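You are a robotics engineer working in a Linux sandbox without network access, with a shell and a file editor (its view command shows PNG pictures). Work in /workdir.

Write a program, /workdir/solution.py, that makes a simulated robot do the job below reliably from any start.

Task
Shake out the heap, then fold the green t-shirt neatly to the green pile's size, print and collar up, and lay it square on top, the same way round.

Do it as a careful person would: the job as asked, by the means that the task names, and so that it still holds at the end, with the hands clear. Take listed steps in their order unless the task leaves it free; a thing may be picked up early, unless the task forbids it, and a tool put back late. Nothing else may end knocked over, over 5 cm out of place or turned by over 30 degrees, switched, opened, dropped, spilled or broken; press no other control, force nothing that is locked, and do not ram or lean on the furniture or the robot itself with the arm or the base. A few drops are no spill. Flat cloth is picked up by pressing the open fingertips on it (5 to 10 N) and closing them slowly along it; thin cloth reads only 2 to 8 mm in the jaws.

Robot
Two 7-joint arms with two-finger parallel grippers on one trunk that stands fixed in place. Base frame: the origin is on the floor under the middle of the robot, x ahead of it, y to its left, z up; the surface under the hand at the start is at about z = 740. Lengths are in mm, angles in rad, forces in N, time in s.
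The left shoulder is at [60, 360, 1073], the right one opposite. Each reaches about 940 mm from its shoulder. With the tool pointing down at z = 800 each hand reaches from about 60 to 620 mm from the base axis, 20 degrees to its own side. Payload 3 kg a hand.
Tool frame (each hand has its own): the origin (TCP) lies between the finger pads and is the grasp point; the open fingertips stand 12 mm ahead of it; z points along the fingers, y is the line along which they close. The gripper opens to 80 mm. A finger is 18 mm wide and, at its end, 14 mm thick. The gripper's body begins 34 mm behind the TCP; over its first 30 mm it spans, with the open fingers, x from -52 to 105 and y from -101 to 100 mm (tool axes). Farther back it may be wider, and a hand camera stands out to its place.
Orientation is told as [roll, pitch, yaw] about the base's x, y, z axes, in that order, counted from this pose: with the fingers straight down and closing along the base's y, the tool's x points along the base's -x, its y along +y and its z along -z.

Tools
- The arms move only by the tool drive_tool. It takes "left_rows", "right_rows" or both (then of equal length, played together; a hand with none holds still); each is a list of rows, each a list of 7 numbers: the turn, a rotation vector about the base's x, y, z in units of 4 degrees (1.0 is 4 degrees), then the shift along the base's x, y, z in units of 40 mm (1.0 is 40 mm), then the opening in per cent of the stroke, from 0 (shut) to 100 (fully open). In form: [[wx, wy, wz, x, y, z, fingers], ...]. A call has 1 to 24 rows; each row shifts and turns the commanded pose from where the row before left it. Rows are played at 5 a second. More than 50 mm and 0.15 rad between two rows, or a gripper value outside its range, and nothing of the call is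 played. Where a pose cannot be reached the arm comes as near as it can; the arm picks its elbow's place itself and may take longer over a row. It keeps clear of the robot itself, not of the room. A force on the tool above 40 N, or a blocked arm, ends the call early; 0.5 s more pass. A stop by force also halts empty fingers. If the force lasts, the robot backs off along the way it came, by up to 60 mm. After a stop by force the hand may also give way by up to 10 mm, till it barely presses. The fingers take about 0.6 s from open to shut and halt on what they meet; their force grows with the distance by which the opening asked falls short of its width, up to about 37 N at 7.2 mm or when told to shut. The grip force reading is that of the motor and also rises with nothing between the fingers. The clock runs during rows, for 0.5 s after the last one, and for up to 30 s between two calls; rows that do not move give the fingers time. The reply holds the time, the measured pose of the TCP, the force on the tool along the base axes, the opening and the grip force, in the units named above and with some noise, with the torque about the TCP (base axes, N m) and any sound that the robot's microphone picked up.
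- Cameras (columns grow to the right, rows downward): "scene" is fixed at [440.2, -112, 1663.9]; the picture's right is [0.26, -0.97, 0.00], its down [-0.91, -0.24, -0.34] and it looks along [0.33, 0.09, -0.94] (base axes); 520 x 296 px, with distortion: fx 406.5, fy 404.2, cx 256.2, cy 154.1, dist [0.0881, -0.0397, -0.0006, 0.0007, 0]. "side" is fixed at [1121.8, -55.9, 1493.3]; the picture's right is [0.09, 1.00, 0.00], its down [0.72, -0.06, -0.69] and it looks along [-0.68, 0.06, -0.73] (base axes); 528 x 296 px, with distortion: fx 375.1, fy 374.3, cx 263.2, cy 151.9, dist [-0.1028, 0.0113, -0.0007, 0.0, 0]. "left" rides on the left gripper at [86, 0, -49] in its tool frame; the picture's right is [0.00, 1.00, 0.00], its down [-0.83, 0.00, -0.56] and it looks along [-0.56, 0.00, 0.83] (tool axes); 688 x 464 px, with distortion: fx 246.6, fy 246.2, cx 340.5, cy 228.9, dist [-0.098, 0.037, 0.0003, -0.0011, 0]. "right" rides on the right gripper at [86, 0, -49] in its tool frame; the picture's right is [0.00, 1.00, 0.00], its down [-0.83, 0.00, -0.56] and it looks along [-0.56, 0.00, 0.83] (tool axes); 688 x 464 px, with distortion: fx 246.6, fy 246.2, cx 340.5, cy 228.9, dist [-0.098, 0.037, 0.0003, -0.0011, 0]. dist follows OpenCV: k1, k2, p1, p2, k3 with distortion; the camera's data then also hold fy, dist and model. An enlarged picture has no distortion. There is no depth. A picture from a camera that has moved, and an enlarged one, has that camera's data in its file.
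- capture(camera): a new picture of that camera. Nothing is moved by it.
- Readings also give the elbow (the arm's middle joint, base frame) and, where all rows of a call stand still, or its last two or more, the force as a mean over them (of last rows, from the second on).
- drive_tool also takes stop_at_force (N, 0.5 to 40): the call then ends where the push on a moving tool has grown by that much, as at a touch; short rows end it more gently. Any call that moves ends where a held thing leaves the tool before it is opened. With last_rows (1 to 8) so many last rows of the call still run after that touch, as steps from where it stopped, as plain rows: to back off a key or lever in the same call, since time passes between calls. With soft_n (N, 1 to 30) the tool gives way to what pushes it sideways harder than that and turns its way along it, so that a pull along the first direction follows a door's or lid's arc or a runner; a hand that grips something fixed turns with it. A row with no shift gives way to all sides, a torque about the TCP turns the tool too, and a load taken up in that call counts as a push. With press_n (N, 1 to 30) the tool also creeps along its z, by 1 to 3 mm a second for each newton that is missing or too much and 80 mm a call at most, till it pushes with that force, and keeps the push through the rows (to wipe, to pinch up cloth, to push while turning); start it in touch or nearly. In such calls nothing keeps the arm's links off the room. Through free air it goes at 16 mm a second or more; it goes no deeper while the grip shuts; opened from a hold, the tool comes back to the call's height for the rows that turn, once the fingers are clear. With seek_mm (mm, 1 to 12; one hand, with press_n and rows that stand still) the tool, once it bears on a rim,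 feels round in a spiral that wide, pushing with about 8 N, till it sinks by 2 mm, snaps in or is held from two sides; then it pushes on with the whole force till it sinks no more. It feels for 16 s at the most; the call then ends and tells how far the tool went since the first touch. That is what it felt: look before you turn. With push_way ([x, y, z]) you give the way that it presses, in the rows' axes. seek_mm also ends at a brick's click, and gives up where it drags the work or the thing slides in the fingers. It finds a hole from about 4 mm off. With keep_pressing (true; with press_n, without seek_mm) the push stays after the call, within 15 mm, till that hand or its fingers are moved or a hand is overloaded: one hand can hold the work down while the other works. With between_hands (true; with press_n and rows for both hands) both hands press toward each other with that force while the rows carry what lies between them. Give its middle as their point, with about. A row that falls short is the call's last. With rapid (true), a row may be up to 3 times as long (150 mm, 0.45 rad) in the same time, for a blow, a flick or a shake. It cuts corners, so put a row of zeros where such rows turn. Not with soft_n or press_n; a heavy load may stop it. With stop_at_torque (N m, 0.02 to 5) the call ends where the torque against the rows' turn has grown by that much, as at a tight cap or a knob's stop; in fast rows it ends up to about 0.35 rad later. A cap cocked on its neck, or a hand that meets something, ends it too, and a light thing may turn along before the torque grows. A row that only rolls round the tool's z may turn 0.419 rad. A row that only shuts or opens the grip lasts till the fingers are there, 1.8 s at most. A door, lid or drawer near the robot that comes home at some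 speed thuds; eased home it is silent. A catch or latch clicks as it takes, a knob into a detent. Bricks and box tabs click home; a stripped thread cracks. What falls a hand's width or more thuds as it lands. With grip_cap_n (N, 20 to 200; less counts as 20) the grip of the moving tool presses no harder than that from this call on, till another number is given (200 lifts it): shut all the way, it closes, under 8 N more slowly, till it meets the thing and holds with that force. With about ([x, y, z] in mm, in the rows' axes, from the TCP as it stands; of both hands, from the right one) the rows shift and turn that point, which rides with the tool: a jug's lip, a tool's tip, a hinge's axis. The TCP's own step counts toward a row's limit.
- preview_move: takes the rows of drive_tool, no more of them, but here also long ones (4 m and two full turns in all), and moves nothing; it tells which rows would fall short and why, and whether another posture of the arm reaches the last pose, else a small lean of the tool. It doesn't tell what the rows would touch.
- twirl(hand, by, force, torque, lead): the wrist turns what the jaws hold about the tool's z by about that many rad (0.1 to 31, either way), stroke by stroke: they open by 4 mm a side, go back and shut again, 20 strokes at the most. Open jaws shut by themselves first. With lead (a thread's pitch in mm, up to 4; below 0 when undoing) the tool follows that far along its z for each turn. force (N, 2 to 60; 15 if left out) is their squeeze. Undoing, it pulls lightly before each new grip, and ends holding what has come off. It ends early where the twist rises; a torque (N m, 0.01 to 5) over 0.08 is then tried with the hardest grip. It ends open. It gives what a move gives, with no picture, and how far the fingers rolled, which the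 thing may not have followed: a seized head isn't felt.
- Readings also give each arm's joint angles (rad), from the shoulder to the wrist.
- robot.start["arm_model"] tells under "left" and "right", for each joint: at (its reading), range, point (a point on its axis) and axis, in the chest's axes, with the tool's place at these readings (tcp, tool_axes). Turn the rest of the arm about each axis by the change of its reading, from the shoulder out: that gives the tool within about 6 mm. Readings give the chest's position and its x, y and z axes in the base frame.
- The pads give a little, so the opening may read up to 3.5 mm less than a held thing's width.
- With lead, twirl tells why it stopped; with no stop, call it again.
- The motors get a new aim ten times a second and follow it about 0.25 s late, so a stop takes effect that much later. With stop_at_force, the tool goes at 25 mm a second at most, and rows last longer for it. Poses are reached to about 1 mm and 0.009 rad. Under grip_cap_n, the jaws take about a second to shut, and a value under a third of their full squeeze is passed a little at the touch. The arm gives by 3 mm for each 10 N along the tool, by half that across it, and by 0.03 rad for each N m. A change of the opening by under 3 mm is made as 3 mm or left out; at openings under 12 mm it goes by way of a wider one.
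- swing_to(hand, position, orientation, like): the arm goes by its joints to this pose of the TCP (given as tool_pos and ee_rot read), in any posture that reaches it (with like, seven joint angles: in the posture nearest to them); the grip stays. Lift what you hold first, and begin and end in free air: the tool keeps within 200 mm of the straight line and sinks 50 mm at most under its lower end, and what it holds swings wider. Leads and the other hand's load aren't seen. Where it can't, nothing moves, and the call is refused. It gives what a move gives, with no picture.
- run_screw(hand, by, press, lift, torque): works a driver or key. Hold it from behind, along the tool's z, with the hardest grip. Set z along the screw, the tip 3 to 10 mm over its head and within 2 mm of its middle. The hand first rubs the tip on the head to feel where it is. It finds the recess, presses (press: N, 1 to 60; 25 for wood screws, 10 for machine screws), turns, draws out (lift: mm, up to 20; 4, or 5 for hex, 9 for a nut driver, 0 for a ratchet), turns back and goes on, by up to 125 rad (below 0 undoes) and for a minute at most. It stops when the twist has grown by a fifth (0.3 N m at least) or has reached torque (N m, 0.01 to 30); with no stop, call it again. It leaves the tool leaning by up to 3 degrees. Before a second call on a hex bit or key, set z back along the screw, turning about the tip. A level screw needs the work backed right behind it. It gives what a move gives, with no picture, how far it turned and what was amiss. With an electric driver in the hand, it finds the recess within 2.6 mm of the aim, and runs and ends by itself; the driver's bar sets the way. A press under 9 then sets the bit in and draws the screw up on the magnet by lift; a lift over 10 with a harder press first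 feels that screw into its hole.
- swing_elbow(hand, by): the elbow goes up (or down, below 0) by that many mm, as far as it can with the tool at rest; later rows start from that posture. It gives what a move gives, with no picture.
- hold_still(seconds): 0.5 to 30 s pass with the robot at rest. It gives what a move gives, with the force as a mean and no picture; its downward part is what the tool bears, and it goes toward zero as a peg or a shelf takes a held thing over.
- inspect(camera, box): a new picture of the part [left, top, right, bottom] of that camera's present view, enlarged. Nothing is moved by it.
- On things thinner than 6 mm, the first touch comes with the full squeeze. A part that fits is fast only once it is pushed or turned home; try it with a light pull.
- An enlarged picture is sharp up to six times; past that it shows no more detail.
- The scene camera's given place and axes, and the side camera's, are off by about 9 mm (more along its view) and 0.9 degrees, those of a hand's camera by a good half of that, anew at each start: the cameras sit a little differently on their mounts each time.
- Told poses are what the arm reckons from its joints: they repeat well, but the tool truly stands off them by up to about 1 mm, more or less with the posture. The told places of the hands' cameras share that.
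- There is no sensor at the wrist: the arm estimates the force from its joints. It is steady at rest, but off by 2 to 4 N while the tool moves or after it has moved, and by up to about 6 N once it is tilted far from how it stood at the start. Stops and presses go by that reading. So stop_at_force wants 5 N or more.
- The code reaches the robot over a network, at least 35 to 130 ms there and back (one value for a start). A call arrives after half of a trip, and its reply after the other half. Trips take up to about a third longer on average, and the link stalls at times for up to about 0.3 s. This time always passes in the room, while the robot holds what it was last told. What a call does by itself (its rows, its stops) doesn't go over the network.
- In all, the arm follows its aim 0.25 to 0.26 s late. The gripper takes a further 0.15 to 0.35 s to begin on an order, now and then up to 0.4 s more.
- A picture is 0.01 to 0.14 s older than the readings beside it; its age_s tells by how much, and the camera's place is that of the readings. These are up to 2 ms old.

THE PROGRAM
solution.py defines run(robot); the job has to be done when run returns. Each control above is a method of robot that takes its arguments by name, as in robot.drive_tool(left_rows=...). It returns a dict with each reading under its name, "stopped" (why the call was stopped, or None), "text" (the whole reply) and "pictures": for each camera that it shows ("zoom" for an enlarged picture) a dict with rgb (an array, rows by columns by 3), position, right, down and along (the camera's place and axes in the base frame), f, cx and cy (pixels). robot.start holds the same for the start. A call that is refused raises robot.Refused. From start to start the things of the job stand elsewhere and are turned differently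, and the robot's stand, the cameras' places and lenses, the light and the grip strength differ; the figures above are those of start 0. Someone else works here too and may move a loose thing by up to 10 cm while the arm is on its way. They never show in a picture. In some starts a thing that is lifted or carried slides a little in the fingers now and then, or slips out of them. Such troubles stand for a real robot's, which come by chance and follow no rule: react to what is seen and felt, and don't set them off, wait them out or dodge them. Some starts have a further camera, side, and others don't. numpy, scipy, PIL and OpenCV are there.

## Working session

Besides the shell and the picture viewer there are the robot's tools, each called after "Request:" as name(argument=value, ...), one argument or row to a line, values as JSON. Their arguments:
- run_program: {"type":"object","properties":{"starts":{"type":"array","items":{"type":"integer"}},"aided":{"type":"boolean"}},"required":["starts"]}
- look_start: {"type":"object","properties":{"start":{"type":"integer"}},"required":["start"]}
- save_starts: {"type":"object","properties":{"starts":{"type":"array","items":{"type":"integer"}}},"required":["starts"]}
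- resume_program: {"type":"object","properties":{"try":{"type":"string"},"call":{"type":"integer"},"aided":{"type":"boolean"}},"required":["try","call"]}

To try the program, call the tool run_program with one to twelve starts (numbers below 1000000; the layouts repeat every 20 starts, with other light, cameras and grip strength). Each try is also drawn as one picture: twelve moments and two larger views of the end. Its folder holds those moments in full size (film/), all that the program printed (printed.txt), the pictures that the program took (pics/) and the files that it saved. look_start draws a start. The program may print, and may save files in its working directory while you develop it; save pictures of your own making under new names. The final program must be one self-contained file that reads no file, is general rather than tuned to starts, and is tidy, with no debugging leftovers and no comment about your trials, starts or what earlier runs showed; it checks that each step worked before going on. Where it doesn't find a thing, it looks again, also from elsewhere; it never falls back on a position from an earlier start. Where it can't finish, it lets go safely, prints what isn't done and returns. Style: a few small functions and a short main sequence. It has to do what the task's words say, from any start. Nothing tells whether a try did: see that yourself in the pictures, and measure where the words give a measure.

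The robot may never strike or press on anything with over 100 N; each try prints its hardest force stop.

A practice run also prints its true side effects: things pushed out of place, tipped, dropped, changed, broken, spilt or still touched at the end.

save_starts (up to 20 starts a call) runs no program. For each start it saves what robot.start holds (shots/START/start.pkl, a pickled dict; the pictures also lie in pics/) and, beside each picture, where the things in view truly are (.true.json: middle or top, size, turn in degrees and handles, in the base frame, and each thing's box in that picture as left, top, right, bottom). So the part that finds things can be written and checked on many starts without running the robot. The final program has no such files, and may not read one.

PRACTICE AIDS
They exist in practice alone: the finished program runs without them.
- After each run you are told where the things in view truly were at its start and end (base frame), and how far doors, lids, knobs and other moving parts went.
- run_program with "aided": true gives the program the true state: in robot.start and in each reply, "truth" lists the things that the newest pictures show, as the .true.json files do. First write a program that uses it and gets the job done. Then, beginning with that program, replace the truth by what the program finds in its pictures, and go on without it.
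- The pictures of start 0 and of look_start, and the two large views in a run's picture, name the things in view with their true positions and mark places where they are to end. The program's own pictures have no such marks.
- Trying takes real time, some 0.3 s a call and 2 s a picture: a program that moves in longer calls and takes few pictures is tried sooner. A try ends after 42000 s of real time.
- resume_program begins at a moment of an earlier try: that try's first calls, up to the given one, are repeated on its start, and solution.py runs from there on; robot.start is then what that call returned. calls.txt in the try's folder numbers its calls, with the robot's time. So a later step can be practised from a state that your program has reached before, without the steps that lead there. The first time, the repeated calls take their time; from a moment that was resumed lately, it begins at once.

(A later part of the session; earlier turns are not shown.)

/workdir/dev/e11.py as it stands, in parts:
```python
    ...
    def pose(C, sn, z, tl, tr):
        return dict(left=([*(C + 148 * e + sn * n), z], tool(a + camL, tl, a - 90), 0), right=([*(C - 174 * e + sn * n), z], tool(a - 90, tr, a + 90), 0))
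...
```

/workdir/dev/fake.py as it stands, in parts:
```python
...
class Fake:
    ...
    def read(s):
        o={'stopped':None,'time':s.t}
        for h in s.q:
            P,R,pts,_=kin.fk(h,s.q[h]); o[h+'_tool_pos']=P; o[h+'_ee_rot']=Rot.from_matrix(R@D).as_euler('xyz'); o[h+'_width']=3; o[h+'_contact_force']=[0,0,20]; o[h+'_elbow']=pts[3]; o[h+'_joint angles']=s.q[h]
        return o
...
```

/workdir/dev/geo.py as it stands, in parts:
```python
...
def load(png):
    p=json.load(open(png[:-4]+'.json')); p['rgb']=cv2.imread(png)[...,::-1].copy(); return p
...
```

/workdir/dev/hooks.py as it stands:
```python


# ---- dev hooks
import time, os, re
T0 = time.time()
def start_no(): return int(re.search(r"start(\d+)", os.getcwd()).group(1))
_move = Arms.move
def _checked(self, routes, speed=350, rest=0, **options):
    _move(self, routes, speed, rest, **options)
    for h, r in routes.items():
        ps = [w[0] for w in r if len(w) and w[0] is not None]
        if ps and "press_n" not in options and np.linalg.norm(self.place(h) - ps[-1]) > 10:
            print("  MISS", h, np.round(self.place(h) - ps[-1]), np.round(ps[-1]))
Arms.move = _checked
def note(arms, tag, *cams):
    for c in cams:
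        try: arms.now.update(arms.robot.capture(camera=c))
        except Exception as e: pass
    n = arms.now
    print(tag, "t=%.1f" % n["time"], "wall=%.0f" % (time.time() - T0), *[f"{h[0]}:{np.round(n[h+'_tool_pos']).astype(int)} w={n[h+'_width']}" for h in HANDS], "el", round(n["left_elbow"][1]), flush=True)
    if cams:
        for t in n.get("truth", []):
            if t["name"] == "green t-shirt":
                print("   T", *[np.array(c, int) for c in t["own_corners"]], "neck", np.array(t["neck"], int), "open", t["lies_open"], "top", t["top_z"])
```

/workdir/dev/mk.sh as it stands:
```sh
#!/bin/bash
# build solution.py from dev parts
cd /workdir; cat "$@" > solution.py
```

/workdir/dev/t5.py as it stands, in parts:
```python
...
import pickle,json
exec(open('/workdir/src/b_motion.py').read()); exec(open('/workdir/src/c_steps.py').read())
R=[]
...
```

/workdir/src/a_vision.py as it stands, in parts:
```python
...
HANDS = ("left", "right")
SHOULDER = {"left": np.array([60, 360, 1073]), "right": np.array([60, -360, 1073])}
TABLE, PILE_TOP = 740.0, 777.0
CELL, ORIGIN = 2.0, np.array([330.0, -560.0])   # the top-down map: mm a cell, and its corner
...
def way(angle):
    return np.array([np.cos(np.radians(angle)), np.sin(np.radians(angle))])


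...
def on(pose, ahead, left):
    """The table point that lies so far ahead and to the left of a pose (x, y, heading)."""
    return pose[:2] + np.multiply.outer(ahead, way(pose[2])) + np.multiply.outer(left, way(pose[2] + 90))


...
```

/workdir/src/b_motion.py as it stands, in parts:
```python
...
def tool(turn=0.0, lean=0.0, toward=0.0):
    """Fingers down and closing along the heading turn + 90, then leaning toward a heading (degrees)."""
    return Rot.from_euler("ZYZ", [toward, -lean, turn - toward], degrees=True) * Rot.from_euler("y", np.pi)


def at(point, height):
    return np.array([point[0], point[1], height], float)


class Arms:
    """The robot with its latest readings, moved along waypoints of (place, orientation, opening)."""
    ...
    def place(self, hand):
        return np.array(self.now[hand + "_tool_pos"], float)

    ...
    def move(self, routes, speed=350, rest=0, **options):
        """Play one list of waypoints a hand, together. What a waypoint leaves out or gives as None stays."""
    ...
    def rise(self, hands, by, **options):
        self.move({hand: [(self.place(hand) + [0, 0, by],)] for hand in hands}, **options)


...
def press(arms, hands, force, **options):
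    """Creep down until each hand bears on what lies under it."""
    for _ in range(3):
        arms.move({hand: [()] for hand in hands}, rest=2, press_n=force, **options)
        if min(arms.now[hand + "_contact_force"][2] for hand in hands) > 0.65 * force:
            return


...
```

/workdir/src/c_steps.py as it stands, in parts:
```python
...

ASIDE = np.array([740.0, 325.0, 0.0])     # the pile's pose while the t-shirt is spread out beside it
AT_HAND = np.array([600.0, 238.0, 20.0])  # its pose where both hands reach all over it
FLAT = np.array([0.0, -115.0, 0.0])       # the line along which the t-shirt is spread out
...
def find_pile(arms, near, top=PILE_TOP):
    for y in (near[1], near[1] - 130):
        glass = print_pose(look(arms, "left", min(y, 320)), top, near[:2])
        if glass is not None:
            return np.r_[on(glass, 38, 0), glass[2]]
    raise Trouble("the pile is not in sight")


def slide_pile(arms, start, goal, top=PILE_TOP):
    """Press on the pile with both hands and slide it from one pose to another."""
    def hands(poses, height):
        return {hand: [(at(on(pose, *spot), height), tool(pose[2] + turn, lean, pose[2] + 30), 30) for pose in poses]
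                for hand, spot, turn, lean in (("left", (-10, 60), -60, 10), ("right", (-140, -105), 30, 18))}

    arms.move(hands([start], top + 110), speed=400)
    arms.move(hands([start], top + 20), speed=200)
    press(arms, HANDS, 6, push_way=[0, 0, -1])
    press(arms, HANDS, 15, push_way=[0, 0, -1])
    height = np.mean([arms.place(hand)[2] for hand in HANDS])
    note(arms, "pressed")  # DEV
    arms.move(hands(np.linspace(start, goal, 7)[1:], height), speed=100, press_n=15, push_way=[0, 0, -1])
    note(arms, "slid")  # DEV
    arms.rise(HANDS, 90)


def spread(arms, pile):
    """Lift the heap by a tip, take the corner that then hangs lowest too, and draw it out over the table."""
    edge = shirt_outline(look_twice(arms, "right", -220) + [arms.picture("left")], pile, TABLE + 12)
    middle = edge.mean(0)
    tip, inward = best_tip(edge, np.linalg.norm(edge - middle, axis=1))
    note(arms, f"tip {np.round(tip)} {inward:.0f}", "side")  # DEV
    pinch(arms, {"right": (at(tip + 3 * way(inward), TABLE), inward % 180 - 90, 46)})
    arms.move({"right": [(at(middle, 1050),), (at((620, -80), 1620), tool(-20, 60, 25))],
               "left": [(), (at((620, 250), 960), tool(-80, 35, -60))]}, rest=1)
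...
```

Request:
run_program(
  starts=[0,1,2,3],
  aided=true,
)

```text
start 0: the program ran to its end; ended at 11 s after 7 calls; force stops 0; side effects: none; picture: runs/028_start0/film.png
truly, at the start (base frame, mm): green t-shirt middle [698.0, -232.0, 784.0], its own corners (two of the hem, then the upper outer ends) [[792.0, -225.0, 743.0], [688.0, -251.0, 742.0], [779.0, -107.0, 752.0], [767.0, -292.0, 741.0]], the middle of its top edge [589.0, -201.0, 744.0], 12% lying open; folded green t-shirt middle [836.0, 265.0, 769.0], turned -83.0 degrees; folded green t-shirt middle [841.0, 264.0, 749.0], turned -86.0 degrees
truly, at the end (base frame, mm): green t-shirt middle [698.0, -232.0, 784.0], its own corners (two of the hem, then the upper outer ends) [[792.0, -225.0, 743.0], [688.0, -251.0, 742.0], [779.0, -107.0, 752.0], [767.0, -292.0, 741.0]], the middle of its top edge [589.0, -201.0, 744.0], 12% lying open
look t=1.8 l[ 590  230 1220] el[ 143  341 1388] q[0.1 0.  0.1 1.7 0.  1.6 0.2] r[ 590 -151 1220] el[ 165 -324 1380] q[0.2 0.1 0.2 1.6 0.  1.6 0.4]
pinch t=6.2 l[779 -20 899] el[ 323  209 1194] q[ 0.5  0.9  0.   1.1 -0.3  0.8  1. ] r[532 -86 900] el[ 192 -303 1366] q[ 0.3  0.2  0.2  2.4 -0.5  0.2  0.7]
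up t=7.6 l[ 780  -19 1049] el[ 306  217 1232] q[ 0.5  0.8  0.   1.  -0.3  1.1  0.9] r[ 533  -86 1050] el[  94 -328 1396] q[ 0.3 -0.1  0.3  2.4 -0.1  0.6  0.4]
TROUBLE stopped in row 7 (left hand): the arm was blocked (forearm on something outside); the commanded pose is now the measured one [0.2, -0.8, 0.3]
end t=10.9 l[ 703  205 1217] el[ 223  425 1348] q[-0.9  0.5  1.4  1.6 -0.8  1.3  1. ] r[ 456  134 1217] el[ 122 -285 1385] q[ 0.4  0.1  0.5  1.7 -0.3  1.1  0.7]

start 1: the program ran to its end; ended at 12 s after 7 calls; force stops 0; side effects: none; picture: runs/028_start1/film.png
truly, at the start (base frame, mm): green t-shirt middle [698.0, -233.0, 784.0], its own corners (two of the hem, then the upper outer ends) [[792.0, -225.0, 743.0], [688.0, -251.0, 742.0], [779.0, -108.0, 752.0], [767.0, -292.0, 741.0]], the middle of its top edge [589.0, -201.0, 744.0], 12% lying open; folded green t-shirt middle [781.0, 319.0, 769.0], turned -96.0 degrees; folded green t-shirt middle [785.0, 306.0, 749.0], turned -98.0 degrees
truly, at the end (base frame, mm): green t-shirt middle [698.0, -233.0, 784.0], its own corners (two of the hem, then the upper outer ends) [[792.0, -225.0, 743.0], [688.0, -251.0, 742.0], [779.0, -108.0, 752.0], [767.0, -292.0, 741.0]], the middle of its top edge [589.0, -201.0, 744.0], 12% lying open
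look t=1.7 l[ 590  229 1220] el[ 143  340 1388] q[0.2 0.  0.1 1.7 0.  1.6 0.2] r[ 589 -150 1220] el[ 162 -324 1381] q[0.2 0.1 0.1 1.6 0.  1.6 0.4]
pinch t=7.2 l[780 -19 900] el[ 337  232 1189] q[ 0.4  1.   0.3  1.1 -0.6  0.9 -2.1] r[532 -86 900] el[ 190 -300 1366] q[ 0.4  0.2  0.1  2.4 -0.5  0.2  0.7]
up t=8.6 l[ 781  -20 1050] el[ 318  234 1228] q[ 0.4  0.8  0.3  1.  -0.5  1.1 -2.2] r[ 533  -86 1051] el[  95 -329 1396] q[ 0.3 -0.1  0.2  2.4 -0.1  0.6  0.4]
TROUBLE stopped in row 7 (left hand): the arm was blocked (forearm on something outside); the commanded pose is now the measured one [0.7, -1.1, 0.1]
end t=11.5 l[ 708  189 1203] el[ 241  429 1336] q[-0.8  0.6  1.4  1.6 -0.9  1.3 -2.1] r[ 462  116 1206] el[ 115 -292 1388] q[ 0.5  0.   0.5  1.8 -0.2  1.1  0.7]

start 2: the program ran to its end; ended at 13 s after 7 calls; force stops 0; side effects: none; picture: runs/028_start2/film.png
truly, at the start (base frame, mm): green t-shirt middle [698.0, -233.0, 784.0], its own corners (two of the hem, then the upper outer ends) [[792.0, -225.0, 743.0], [688.0, -251.0, 742.0], [779.0, -108.0, 752.0], [767.0, -292.0, 741.0]], the middle of its top edge [589.0, -201.0, 744.0], 12% lying open; folded green t-shirt middle [768.0, 250.0, 769.0], turned -72.0 degrees; folded green t-shirt middle [772.0, 243.0, 749.0], turned -75.0 degrees
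truly, at the end (base frame, mm): green t-shirt middle [698.0, -233.0, 784.0], its own corners (two of the hem, then the upper outer ends) [[792.0, -225.0, 743.0], [688.0, -251.0, 742.0], [779.0, -108.0, 752.0], [767.0, -292.0, 741.0]], the middle of its top edge [589.0, -201.0, 744.0], 12% lying open; folded green t-shirt middle [768.0, 250.0, 769.0], turned -72.0 degrees; folded green t-shirt middle [772.0, 243.0, 749.0], turned -75.0 degrees
look t=1.7 l[ 590  230 1221] el[ 143  340 1388] q[0.1 0.  0.1 1.7 0.  1.6 0.2] r[ 589 -151 1222] el[ 164 -324 1380] q[0.2 0.1 0.2 1.6 0.  1.6 0.4]
pinch t=8.0 l[780 -19 900] el[ 338  234 1189] q[ 0.4  1.   0.3  1.1 -0.6  0.9 -2.1] r[533 -86 900] el[ 193 -305 1366] q[ 0.3  0.2  0.2  2.4 -0.5  0.2 -2.4]
up t=9.9 l[ 780  -20 1050] el[ 332  253 1218] q[ 0.2  0.9  0.6  1.  -0.8  1.2 -2.1] r[ 532  -87 1050] el[  93 -327 1396] q[ 0.2 -0.1  0.3  2.4 -0.1  0.6 -2.8]
TROUBLE stopped in row 6 (left hand): the arm was blocked (upper arm on something outside); the commanded pose is now the measured one [1.1, -0.5, 0.8]
end t=13.3 l[ 725  135 1170] el[ 348  445 1200] q[-0.6  1.2  1.9  1.5 -1.6  1.8 -1.9] r[ 476   79 1179] el[ 102 -303 1392] q[ 0.3 -0.   0.5  1.9 -0.2  1.  -2.5]

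start 3: the program ran to its end; ended at 17 s after 9 calls; force stops 0; side effects: none; picture: runs/028_start3/film.png
truly, at the start (base frame, mm): green t-shirt middle [698.0, -233.0, 784.0], its own corners (two of the hem, then the upper outer ends) [[792.0, -225.0, 743.0], [688.0, -251.0, 742.0], [779.0, -108.0, 752.0], [767.0, -292.0, 741.0]], the middle of its top edge [589.0, -201.0, 744.0], 12% lying open; folded green t-shirt middle [804.0, 323.0, 769.0], turned -96.0 degrees; folded green t-shirt middle [808.0, 310.0, 749.0], turned -99.0 degrees
truly, at the end (base frame, mm): green t-shirt middle [698.0, -233.0, 784.0], its own corners (two of the hem, then the upper outer ends) [[792.0, -225.0, 743.0], [688.0, -251.0, 742.0], [779.0, -108.0, 752.0], [767.0, -292.0, 741.0]], the middle of its top edge [589.0, -201.0, 744.0], 12% lying open; folded green t-shirt middle [804.0, 323.0, 769.0], turned -96.0 degrees; folded green t-shirt middle [808.0, 310.0, 749.0], turned -99.0 degrees
look t=1.5 l[ 590  230 1220] el[ 143  340 1388] q[0.1 0.  0.1 1.7 0.  1.6 0.2] r[ 590 -150 1220] el[ 163 -324 1381] q[0.2 0.1 0.2 1.6 0.  1.6 0.4]
pinch t=6.4 l[779 -19 900] el[ 350  220 1129] q[ 0.4  1.2  0.3  0.7 -0.4  1.2 -2.3] r[532 -86 900] el[ 198 -298 1362] q[ 0.3  0.2  0.2  2.3 -0.1  0.5  0.4]
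  MISS left [ -1.   1. -76.] [ 780.  -20. 1050.]
  MISS right [ -0.  -0. -25.] [ 533.  -86. 1050.]
up t=7.8 l[779 -19 974] el[ 344  207 1123] q[ 0.4  1.2  0.3  0.5 -0.3  1.4 -2.3] r[ 532  -86 1025] el[ 132 -318 1389] q[ 0.3  0.   0.3  2.2 -0.   0.8  0.3]
  MISS left [ 21. -61. -56.] [ 657.  340. 1310.]
  MISS right [ 25. -69. -57.] [ 416.  252. 1310.]
over t=11.9 l[ 678  279 1254] el[ 204  381 1365] q[-0.6  0.3  0.9  1.4 -0.2  1.5 -2.5] r[ 441  183 1253] el[ 186 -222 1341] q[ 0.6  0.4  0.5  1.2 -0.2  1.6  0.7]
rev t=14.7 l[ 731  135 1066] el[ 294  359 1301] q[-0.2  0.6  0.8  1.4 -0.5  1.2 -2.2] r[ 490   47 1065] el[ 148 -290 1379] q[ 0.4  0.1  0.4  2.  -0.1  1.   0.5]
TROUBLE stopped in row 7 (left hand): the arm was blocked (forearm on something outside); the commanded pose is now the measured one [1.0, 0.5, -1.9]
end t=16.6 l[661 323 911] el[ 259  416 1326] q[-0.5  0.5  0.7  2.  -0.7  0.9 -2.3] r[417 240 906] el[ 234 -186 1288] q[ 0.7  0.6  0.4  1.7 -0.2  0.7  0.8]
```

```bash
cd /workdir/dev; cat > t8.py <<'E'
import sys,json,glob; sys.path[:0]=['/workdir/src','/workdir/dev']
exec(open('/workdir/src/a_vision.py').read()+open('/workdir/src/b_motion.py').read())
H=[]
for k in range(20):
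    t=json.load(open(sorted(glob.glob(f'/workdir/shots/{k}/pics/*scene.true.json'))[0]))
    t=t if isinstance(t,list) else t.get('things',t)
    p=[x for x in t if 'folded' in x['name']]
    p=max(p,key=lambda x:x['middle'][2]); H.append([*p['middle'][:2],p['turn']+90] if 'turn' in p else [*p['middle'][:2],[v for kk,v in p.items() if 'yaw' in kk or 'turn' in kk][0]+90])
H=np.array(H); print(np.round(H).astype(int).tolist())
np.save('homes.npy',H)
def need(hand,pt,to):
    for l in range(0,60,2):
        f=tool(0,l,to).apply([0,0,1]); fl=pt-213*f-SHOULDER[hand]
        if np.hypot(fl@f,np.linalg.norm(np.cross(fl,f))-88)<=705: return l
for hand,spot,to in(('right',(-145,-95),43),('right',(-150,-60),43),('left',(20,60),20)):
    print(hand,spot,[need(hand,at(on(h,*spot),790),to) for h in list(H)+[np.array([610,335,90.]),np.array([680,295,50.])]], [need(hand,at(on(h,*spot),880),to) for h in list(H)+[np.array([610,335,90.])]])
print(max(H[:,1]+143*np.cos(np.radians(H[:,2]))+186*abs(np.sin(np.radians(H[:,2])))))
E
python3 t8.py
```

```text
Traceback (most recent call last):
  File "/workdir/dev/t8.py", line 8, in <module>
    p=max(p,key=lambda x:x['middle'][2]); H.append([*p['middle'][:2],p['turn']+90] if 'turn' in p else [*p['middle'][:2],[v for kk,v in p.items() if 'yaw' in kk or 'turn' in kk][0]+90])
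  File "/workdir/dev/t8.py", line 8, in <lambda>
    p=max(p,key=lambda x:x['middle'][2]); H.append([*p['middle'][:2],p['turn']+90] if 'turn' in p else [*p['middle'][:2],[v for kk,v in p.items() if 'yaw' in kk or 'turn' in kk][0]+90])
                         ~^^^^^^^^^^
KeyError: 'middle'
```

```bash
cd /workdir/dev; cat ../shots/3/pics/*scene.true.json | tr -d ' \n' | cut -c1-1500
```

```text
{"time_s":0.0,"things":[{"name":"greent-shirt","centre":[698.0,-233.0,784.0],"corners":[[788.0,-304.0,743.0],[764.0,-88.0,747.0],[590.0,-161.0,750.0],[635.0,-308.0,802.0]],"top_z":884.0,"own_corners":[[792.0,-225.0,743.0],[688.0,-251.0,742.0],[779.0,-108.0,752.0],[767.0,-292.0,741.0]],"lies_open":0.12,"neck":[589.0,-201.0,744.0],"box":[147,196,242,280]},{"name":"foldedgreent-shirt","centre":[804.0,323.0,769.0],"size":[286.0,372.0,20.0],"yaw":-96.0,"tilt":0,"foot_top_z":[760.0,779.0],"box":[301,118,433,246]},{"name":"foldedgreent-shirt","centre":[808.0,310.0,749.0],"size":[286.0,372.0,20.0],"yaw":-99.0,"tilt":0,"foot_top_z":[736.0,762.0],"box":[300,135,413,245]}]}
```

```bash
cd /workdir/dev; python3 - <<'E'
s=open('t8.py').read()
a=s.index("    p=max(p"); b=s.index("H=np.array")
s=s[:a]+"    p=max(p,key=lambda x:x['centre'][2]); H.append([*p['centre'][:2],p['yaw']+90])\n"+s[b:]
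open('t8.py','w').write(s)
E
python3 t8.py
```

```text
Traceback (most recent call last):
  File "/workdir/dev/t8.py", line 8, in <module>
    p=max(p,key=lambda x:x['centre'][2]); H.append([*p['centre'][:2],p['yaw']+90])
ValueError: max() iterable argument is empty
```

```bash
cd /workdir/dev; python3 - <<'E'
s=open('t8.py').read()
s=s.replace("t=json.load(open(sorted(glob.glob(f'/workdir/shots/{k}/pics/*scene.true.json'))[0]))","t=sum((json.load(open(f))['things'] for f in glob.glob(f'/workdir/shots/{k}/pics/*.true.json')),[])")
open('t8.py','w').write(s)
E
python3 t8.py
```

```text
Traceback (most recent call last):
  File "/workdir/dev/t8.py", line 8, in <module>
    p=max(p,key=lambda x:x['centre'][2]); H.append([*p['centre'][:2],p['yaw']+90])
ValueError: max() iterable argument is empty
```

```bash
cd /workdir/dev; ls ../shots | tr '\n' ' '; for k in 0 1; do ls ../shots/$k/pics | tr '\n' ' '; done; grep -L folded ../shots/*/pics/*scene.true.json
```

```text
0 1 10 11 12 13 14 15 16 17 18 19 2 3 4 5 6 7 8 9 000_left.json 000_left.png 000_left.true.json 000_right.json 000_right.png 000_right.true.json 000_scene.json 000_scene.png 000_scene.true.json 000_side.json 000_side.png 000_side.true.json 000_left.json 000_left.png 000_left.true.json 000_right.json 000_right.png 000_right.true.json 000_scene.json 000_scene.png 000_scene.true.json 000_side.json 000_side.png 000_side.true.json ../shots/16/pics/000_scene.true.json
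```

```bash
cd /workdir/dev; cat ../shots/16/pics/*.true.json | tr -d ' \n' | cut -c1-900; echo; sed -i 's/for k in range(20):/for k in [i for i in range(20) if i!=16]:/' t8.py; python3 t8.py
```

```text
{"time_s":0.0,"things":[{"name":"greent-shirt","centre":[682.0,-187.0,784.0],"corners":[[790.0,-259.0,750.0],[745.0,-112.0,801.0],[592.0,-117.0,743.0],[616.0,-332.0,747.0]],"top_z":884.0,"own_corners":[[588.0,-195.0,743.0],[692.0,-169.0,742.0],[601.0,-313.0,752.0],[613.0,-128.0,741.0]],"lies_open":0.12,"neck":[791.0,-219.0,744.0],"box":[56,204,202,327]}]}{"time_s":0.0,"things":[{"name":"greent-shirt","centre":[682.0,-187.0,784.0],"corners":[[790.0,-259.0,750.0],[745.0,-112.0,801.0],[592.0,-117.0,743.0],[616.0,-332.0,747.0]],"top_z":884.0,"own_corners":[[588.0,-195.0,743.0],[692.0,-169.0,742.0],[601.0,-313.0,752.0],[613.0,-128.0,741.0]],"lies_open":0.12,"neck":[791.0,-219.0,744.0],"box":[320,152,463,281]}]}{"time_s":0.0,"things":[{"name":"greent-shirt","centre":[682.0,-187.0,784.0],"corners":[[790.0,-259.0,750.0],[745.0,-112.0,801.0],[592.0,-117.0,743.0],[616.0,-332.0,747.0]],"top_z":884.

[[836, 265, 7], [781, 319, -6], [768, 250, 18], [804, 323, -6], [788, 292, -13], [841, 276, -17], [787, 329, -3], [809, 295, -3], [740, 298, -1], [735, 323, -7], [742, 262, 10], [781, 270, -19], [738, 303, 17], [820, 330, 11], [723, 273, 8], [765, 330, 15], [782, 291, -2], [784, 341, -7], [710, 288, 1]]
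right (-145, -95) [12, 12, 0, 18, 10, 20, 14, 12, 0, 4, 0, 6, 0, 22, 0, 8, 4, 18, 0, 20, 0] [10, 10, 0, 16, 8, 18, 12, 10, 0, 2, 0, 4, 0, 18, 0, 6, 4, 16, 0, 16]
right (-150, -60) [16, 20, 0, 28, 20, 34, 24, 20, 4, 12, 0, 16, 0, 28, 0, 12, 12, 30, 0, 10, 0] [14, 18, 0, 24, 16, 28, 20, 16, 4, 10, 0, 14, 0, 24, 0, 10, 10, 24, 0, 8]
left (20, 60) [0, 0, 0, 0, 0, 10, 0, 0, 0, 0, 0, 0, 0, 0, 0, 0, 0, 0, 0, 0, 0] [0, 0, 0, 0, 0, 8, 0, 0, 0, 0, 0, 0, 0, 0, 0, 0, 0, 0, 0, 0]
516.2677355484057
```

```bash
cd /workdir/dev; python3 - <<'E'
import cv2,glob,numpy as np
ims=[cv2.resize(cv2.imread(f),(520,320)) for f in sorted(glob.glob('/workdir/shots/16/pics/*.png'))]
cv2.imwrite('v.png',np.hstack(ims))
E
grep -o '"name": *"[^"]*"' ../shots/16/pics/*.true.json
```

```text
../shots/16/pics/000_left.true.json:"name": "green t-shirt"
../shots/16/pics/000_right.true.json:"name": "green t-shirt"
../shots/16/pics/000_scene.true.json:"name": "green t-shirt"
../shots/16/pics/000_side.true.json:"name": "green t-shirt"
```

View /workdir/dev/v.png

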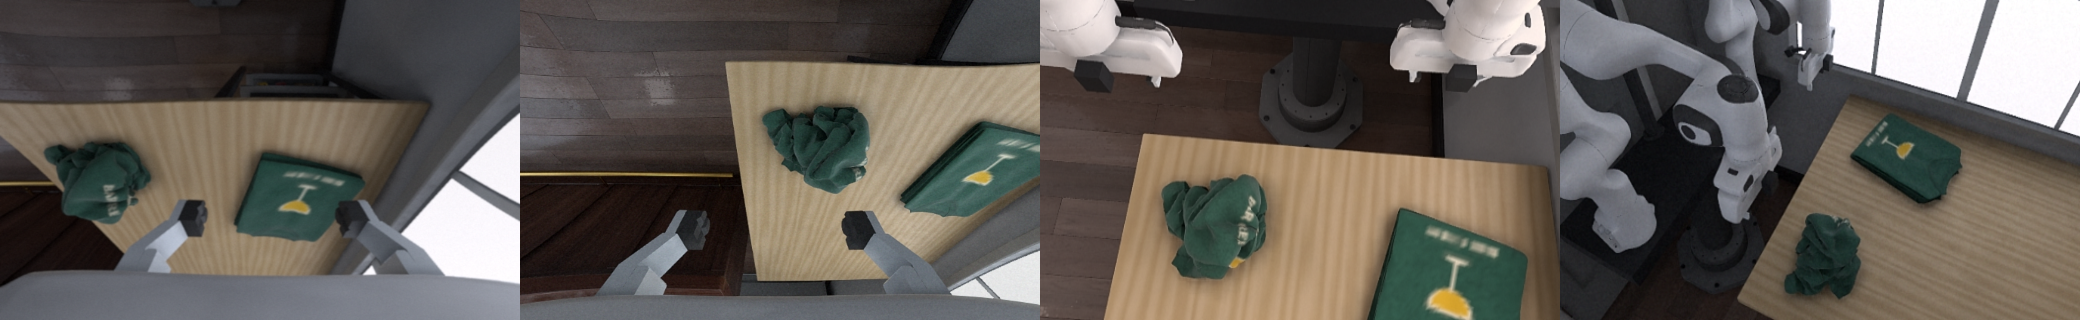

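```bash
cd /workdir; python3 - <<'E'
p='src/c_steps.py'; s=open(p).read()
a=s.index("def slide_pile"); b=s.index("def spread")
s=s[:a]+'''def slide_pile(arms, start, goal, top=PILE_TOP):
    """Press on the pile with both hands and slide it from one pose to another, clear of the wall."""
    def hands(poses, height):
        return {hand: [(at(on(pose, *spot), height), tool(pose[2] + turn, lean, toward), 0) for pose in poses]
                for hand, spot, turn, lean, toward in (("left", (20, 60), -80, 10, 40), ("right", (-145, -95), 0, 20, 43))}

    path = np.linspace(start, goal, 13)[1:]
    path[:-1, 1] = np.minimum(path[:-1, 1], [WALL - 20 - abs(way(turn)) @ [143, 186] for turn in path[:-1, 2]])
    arms.move(hands([start], top + 110), speed=400)
    arms.move(hands([start], top + 20), speed=200)
    press(arms, HANDS, 6, push_way=[0, 0, -1])
    press(arms, HANDS, 15, push_way=[0, 0, -1])
    height = np.mean([arms.place(hand)[2] for hand in HANDS])
    note(arms, "pressed")  # DEV
    arms.move(hands(path, height), speed=130, press_n=15, push_way=[0, 0, -1])
    note(arms, "slid")  # DEV
    arms.rise(HANDS, 90)


'''+s[b:]
s=s.replace("ASIDE = np.array([740.0, 325.0, 0.0])     # the pile's pose while the t-shirt is spread out beside it\nAT_HAND = np.array([600.0, 238.0, 20.0])  # its pose where both hands reach all over it","ASIDE = np.array([615.0, 335.0, 90.0])    # the pile's pose where it leaves room and both hands reach all over it")
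open(p,'w').write(s)
p='src/a_vision.py'; s=open(p).read()
s=s.replace("TABLE, PILE_TOP = 740.0, 777.0","TABLE, PILE_TOP, WALL = 740.0, 777.0, 540.0")
open(p,'w').write(s)
E
cat > dev/q5.py <<'E'

def say(arms, tag):
    n = arms.now
    print(f"{tag} t={n['time']:.1f}", *[f"{h[0]}{np.round(n[h+'_tool_pos']).astype(int)} el{round(n[h+'_elbow'][1])}" for h in HANDS])

def run(robot):
    arms = Arms(robot)
    def go(pose, ahead, height, lean, side=0, speed=300):
        arms.move({h: [(at(on(pose, a, ahead), height), Rot.from_rotvec(np.r_[way(pose[2]), 0] * side, degrees=True) * tool(pose[2] + t, lean, pose[2]), 40)] for h, a, t in (("left", 88, 0), ("right", -168, 0))}, speed=speed)
    try:
        home = find_pile(arms, np.array([780, 300]))
        slide_pile(arms, home, ASIDE)
        pile = find_pile(arms, ASIDE); print("home", np.round(home), "pile", np.round(pile))
        if start_no() in (5, 13):
            arms.move({"left": [(at((650, 150), 1100), tool(0))], "right": [(at((520, -150), 1100), tool(0))]})
            src = np.array([730., -174, 15])
            go(src, 136, 900, 20); say(arms, "pinch")
            go(src, 136, 1050, 20); say(arms, "up")
            go(ASIDE, 76, 1310, 20); say(arms, "over")
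            go(ASIDE, -143, 1066, 20, -25); say(arms, "rev")
            go(ASIDE, 138, 830, 20, -15); say(arms, "down")
            arms.rise(HANDS, 100)
        slide_pile(arms, pile, home)
    except Trouble as e:
        print("TROUBLE", e, arms.now["left_contact_force"], arms.now["right_contact_force"]); say(arms, "end")
    print("back", np.round(find_pile(arms, np.array([780, 300]))))
E
bash dev/mk.sh src/a_vision.py src/b_motion.py src/c_steps.py dev/hooks.py dev/q5.py; sed -i '/note(arms, "pressed")/d;/note(arms, "slid")/d' solution.py
```

```text
(no output)
```

Request:
run_program(
  starts=[5,13,18,11],
  aided=true,
)

```text
start 5: the program ran to its end; ended at 54 s after 27 calls; force stops 0; side effects: none; picture: runs/029_start5/film.png
truly, at the start (base frame, mm): green t-shirt middle [698.0, -233.0, 784.0], its own corners (two of the hem, then the upper outer ends) [[792.0, -225.0, 743.0], [688.0, -251.0, 742.0], [779.0, -108.0, 752.0], [767.0, -292.0, 741.0]], the middle of its top edge [589.0, -201.0, 744.0], 12% lying open; folded green t-shirt middle [841.0, 276.0, 769.0], turned -107.0 degrees; folded green t-shirt middle [841.0, 276.0, 749.0], turned -109.0 degrees
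truly, at the end (base frame, mm): green t-shirt middle [698.0, -233.0, 784.0], its own corners (two of the hem, then the upper outer ends) [[792.0, -225.0, 743.0], [688.0, -251.0, 742.0], [779.0, -108.0, 752.0], [767.0, -292.0, 741.0]], the middle of its top edge [589.0, -201.0, 744.0], 12% lying open
  MISS right [ -2.   2. -10.] [712. 189. 881.]
home [838. 270. -17.] pile [611. 335.  90.]
pinch t=24.6 l[779 -20 899] el171 r[532 -86 899] el-313
up t=26.8 l[ 782  -21 1050] el188 r[ 532  -87 1050] el-321
over t=30.8 l[ 540  422 1311] el383 r[ 539  167 1310] el-223
rev t=33.6 l[ 757  425 1065] el333 r[ 758  168 1066] el-206
down t=36.0 l[477 424 830] el242 r[476 167 830] el-193
  MISS right [ -1.  -1. -11.] [672. 221. 881.]
back [838. 262. -18.]

start 13: the program ran to its end; ended at 46 s after 27 calls; force stops 1, the hardest at 40 N; side effects: staff pile was pushed out of place; picture: runs/029_start13/film.png
truly, at the start (base frame, mm): green t-shirt middle [682.0, -187.0, 784.0], its own corners (two of the hem, then the upper outer ends) [[588.0, -195.0, 743.0], [692.0, -169.0, 742.0], [601.0, -313.0, 752.0], [613.0, -128.0, 741.0]], the middle of its top edge [791.0, -219.0, 744.0], 12% lying open; folded green t-shirt middle [820.0, 330.0, 769.0], turned -79.0 degrees; folded green t-shirt middle [825.0, 330.0, 749.0], turned -82.0 degrees
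truly, at the end (base frame, mm): green t-shirt middle [682.0, -187.0, 784.0], its own corners (two of the hem, then the upper outer ends) [[588.0, -195.0, 743.0], [692.0, -169.0, 742.0], [601.0, -313.0, 752.0], [613.0, -128.0, 741.0]], the middle of its top edge [791.0, -219.0, 744.0], 12% lying open
home [813. 335.  10.] pile [620. 351.  90.]
pinch t=22.1 l[779 -21 900] el172 r[531 -87 900] el-309
up t=24.2 l[ 781  -20 1048] el189 r[ 532  -86 1050] el-324
over t=27.5 l[ 538  422 1310] el382 r[ 540  167 1311] el-219
rev t=29.7 l[ 759  424 1066] el340 r[ 758  167 1065] el-201
down t=32.2 l[477 423 830] el243 r[477 167 831] el-188
TROUBLE stopped in row 2 (left hand): the force on the tool passed its limit at 40 N (the readings are from after the stop); the commanded pose is now the measured one [-0.2, 1.2, 5.0] [2.8, -0.9, 3.4]
end t=42.9 l[571 361 790] el274 r[716 201 792] el-153
back [627. 343.  90.]

start 18: the program ran to its end; ended at 34 s after 20 calls; force stops 1, the hardest at 40 N; side effects: none; picture: runs/029_start18/film.png
truly, at the start (base frame, mm): green t-shirt middle [698.0, -233.0, 784.0], its own corners (two of the hem, then the upper outer ends) [[792.0, -225.0, 743.0], [688.0, -251.0, 742.0], [779.0, -108.0, 752.0], [767.0, -292.0, 741.0]], the middle of its top edge [589.0, -201.0, 744.0], 12% lying open; folded green t-shirt middle [784.0, 341.0, 769.0], turned -97.0 degrees; folded green t-shirt middle [787.0, 329.0, 749.0], turned -100.0 degrees
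truly, at the end (base frame, mm): green t-shirt middle [698.0, -233.0, 784.0], its own corners (two of the hem, then the upper outer ends) [[792.0, -225.0, 743.0], [688.0, -251.0, 742.0], [779.0, -108.0, 752.0], [767.0, -292.0, 741.0]], the middle of its top edge [589.0, -201.0, 744.0], 12% lying open
  MISS right [ -2.   1. -11.] [710. 189. 881.]
home [788. 341.  -7.] pile [623. 335.  90.]
TROUBLE stopped in row 20 (left hand): the force on the tool passed its limit at 40 N (the readings are from after the stop); the commanded pose is now the measured one [-3.0, 0.1, 1.6] [0.0, 0.2, -0.6]
end t=31.5 l[773 402 791] el380 r[636 217 792] el-148
back [766. 346.   7.]

start 11: the program ran to its end; ended at 38 s after 21 calls; force stops 0; side effects: none; picture: runs/029_start11/film.png
truly, at the start (base frame, mm): green t-shirt middle [682.0, -187.0, 784.0], its own corners (two of the hem, then the upper outer ends) [[588.0, -195.0, 743.0], [692.0, -169.0, 742.0], [601.0, -313.0, 752.0], [613.0, -128.0, 741.0]], the middle of its top edge [791.0, -219.0, 744.0], 12% lying open; folded green t-shirt middle [781.0, 270.0, 769.0], turned -109.0 degrees; folded green t-shirt middle [780.0, 271.0, 749.0], turned -112.0 degrees
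truly, at the end (base frame, mm): green t-shirt middle [682.0, -187.0, 784.0], its own corners (two of the hem, then the upper outer ends) [[588.0, -195.0, 743.0], [692.0, -169.0, 742.0], [601.0, -313.0, 752.0], [613.0, -128.0, 741.0]], the middle of its top edge [791.0, -219.0, 744.0], 12% lying open
  MISS right [ -1.   1. -11.] [711. 188. 881.]
home [786. 269. -18.] pile [627. 332.  90.]
  MISS left [ -1.  -2. -10.] [825. 322. 879.]
back [790. 277. -19.]
```

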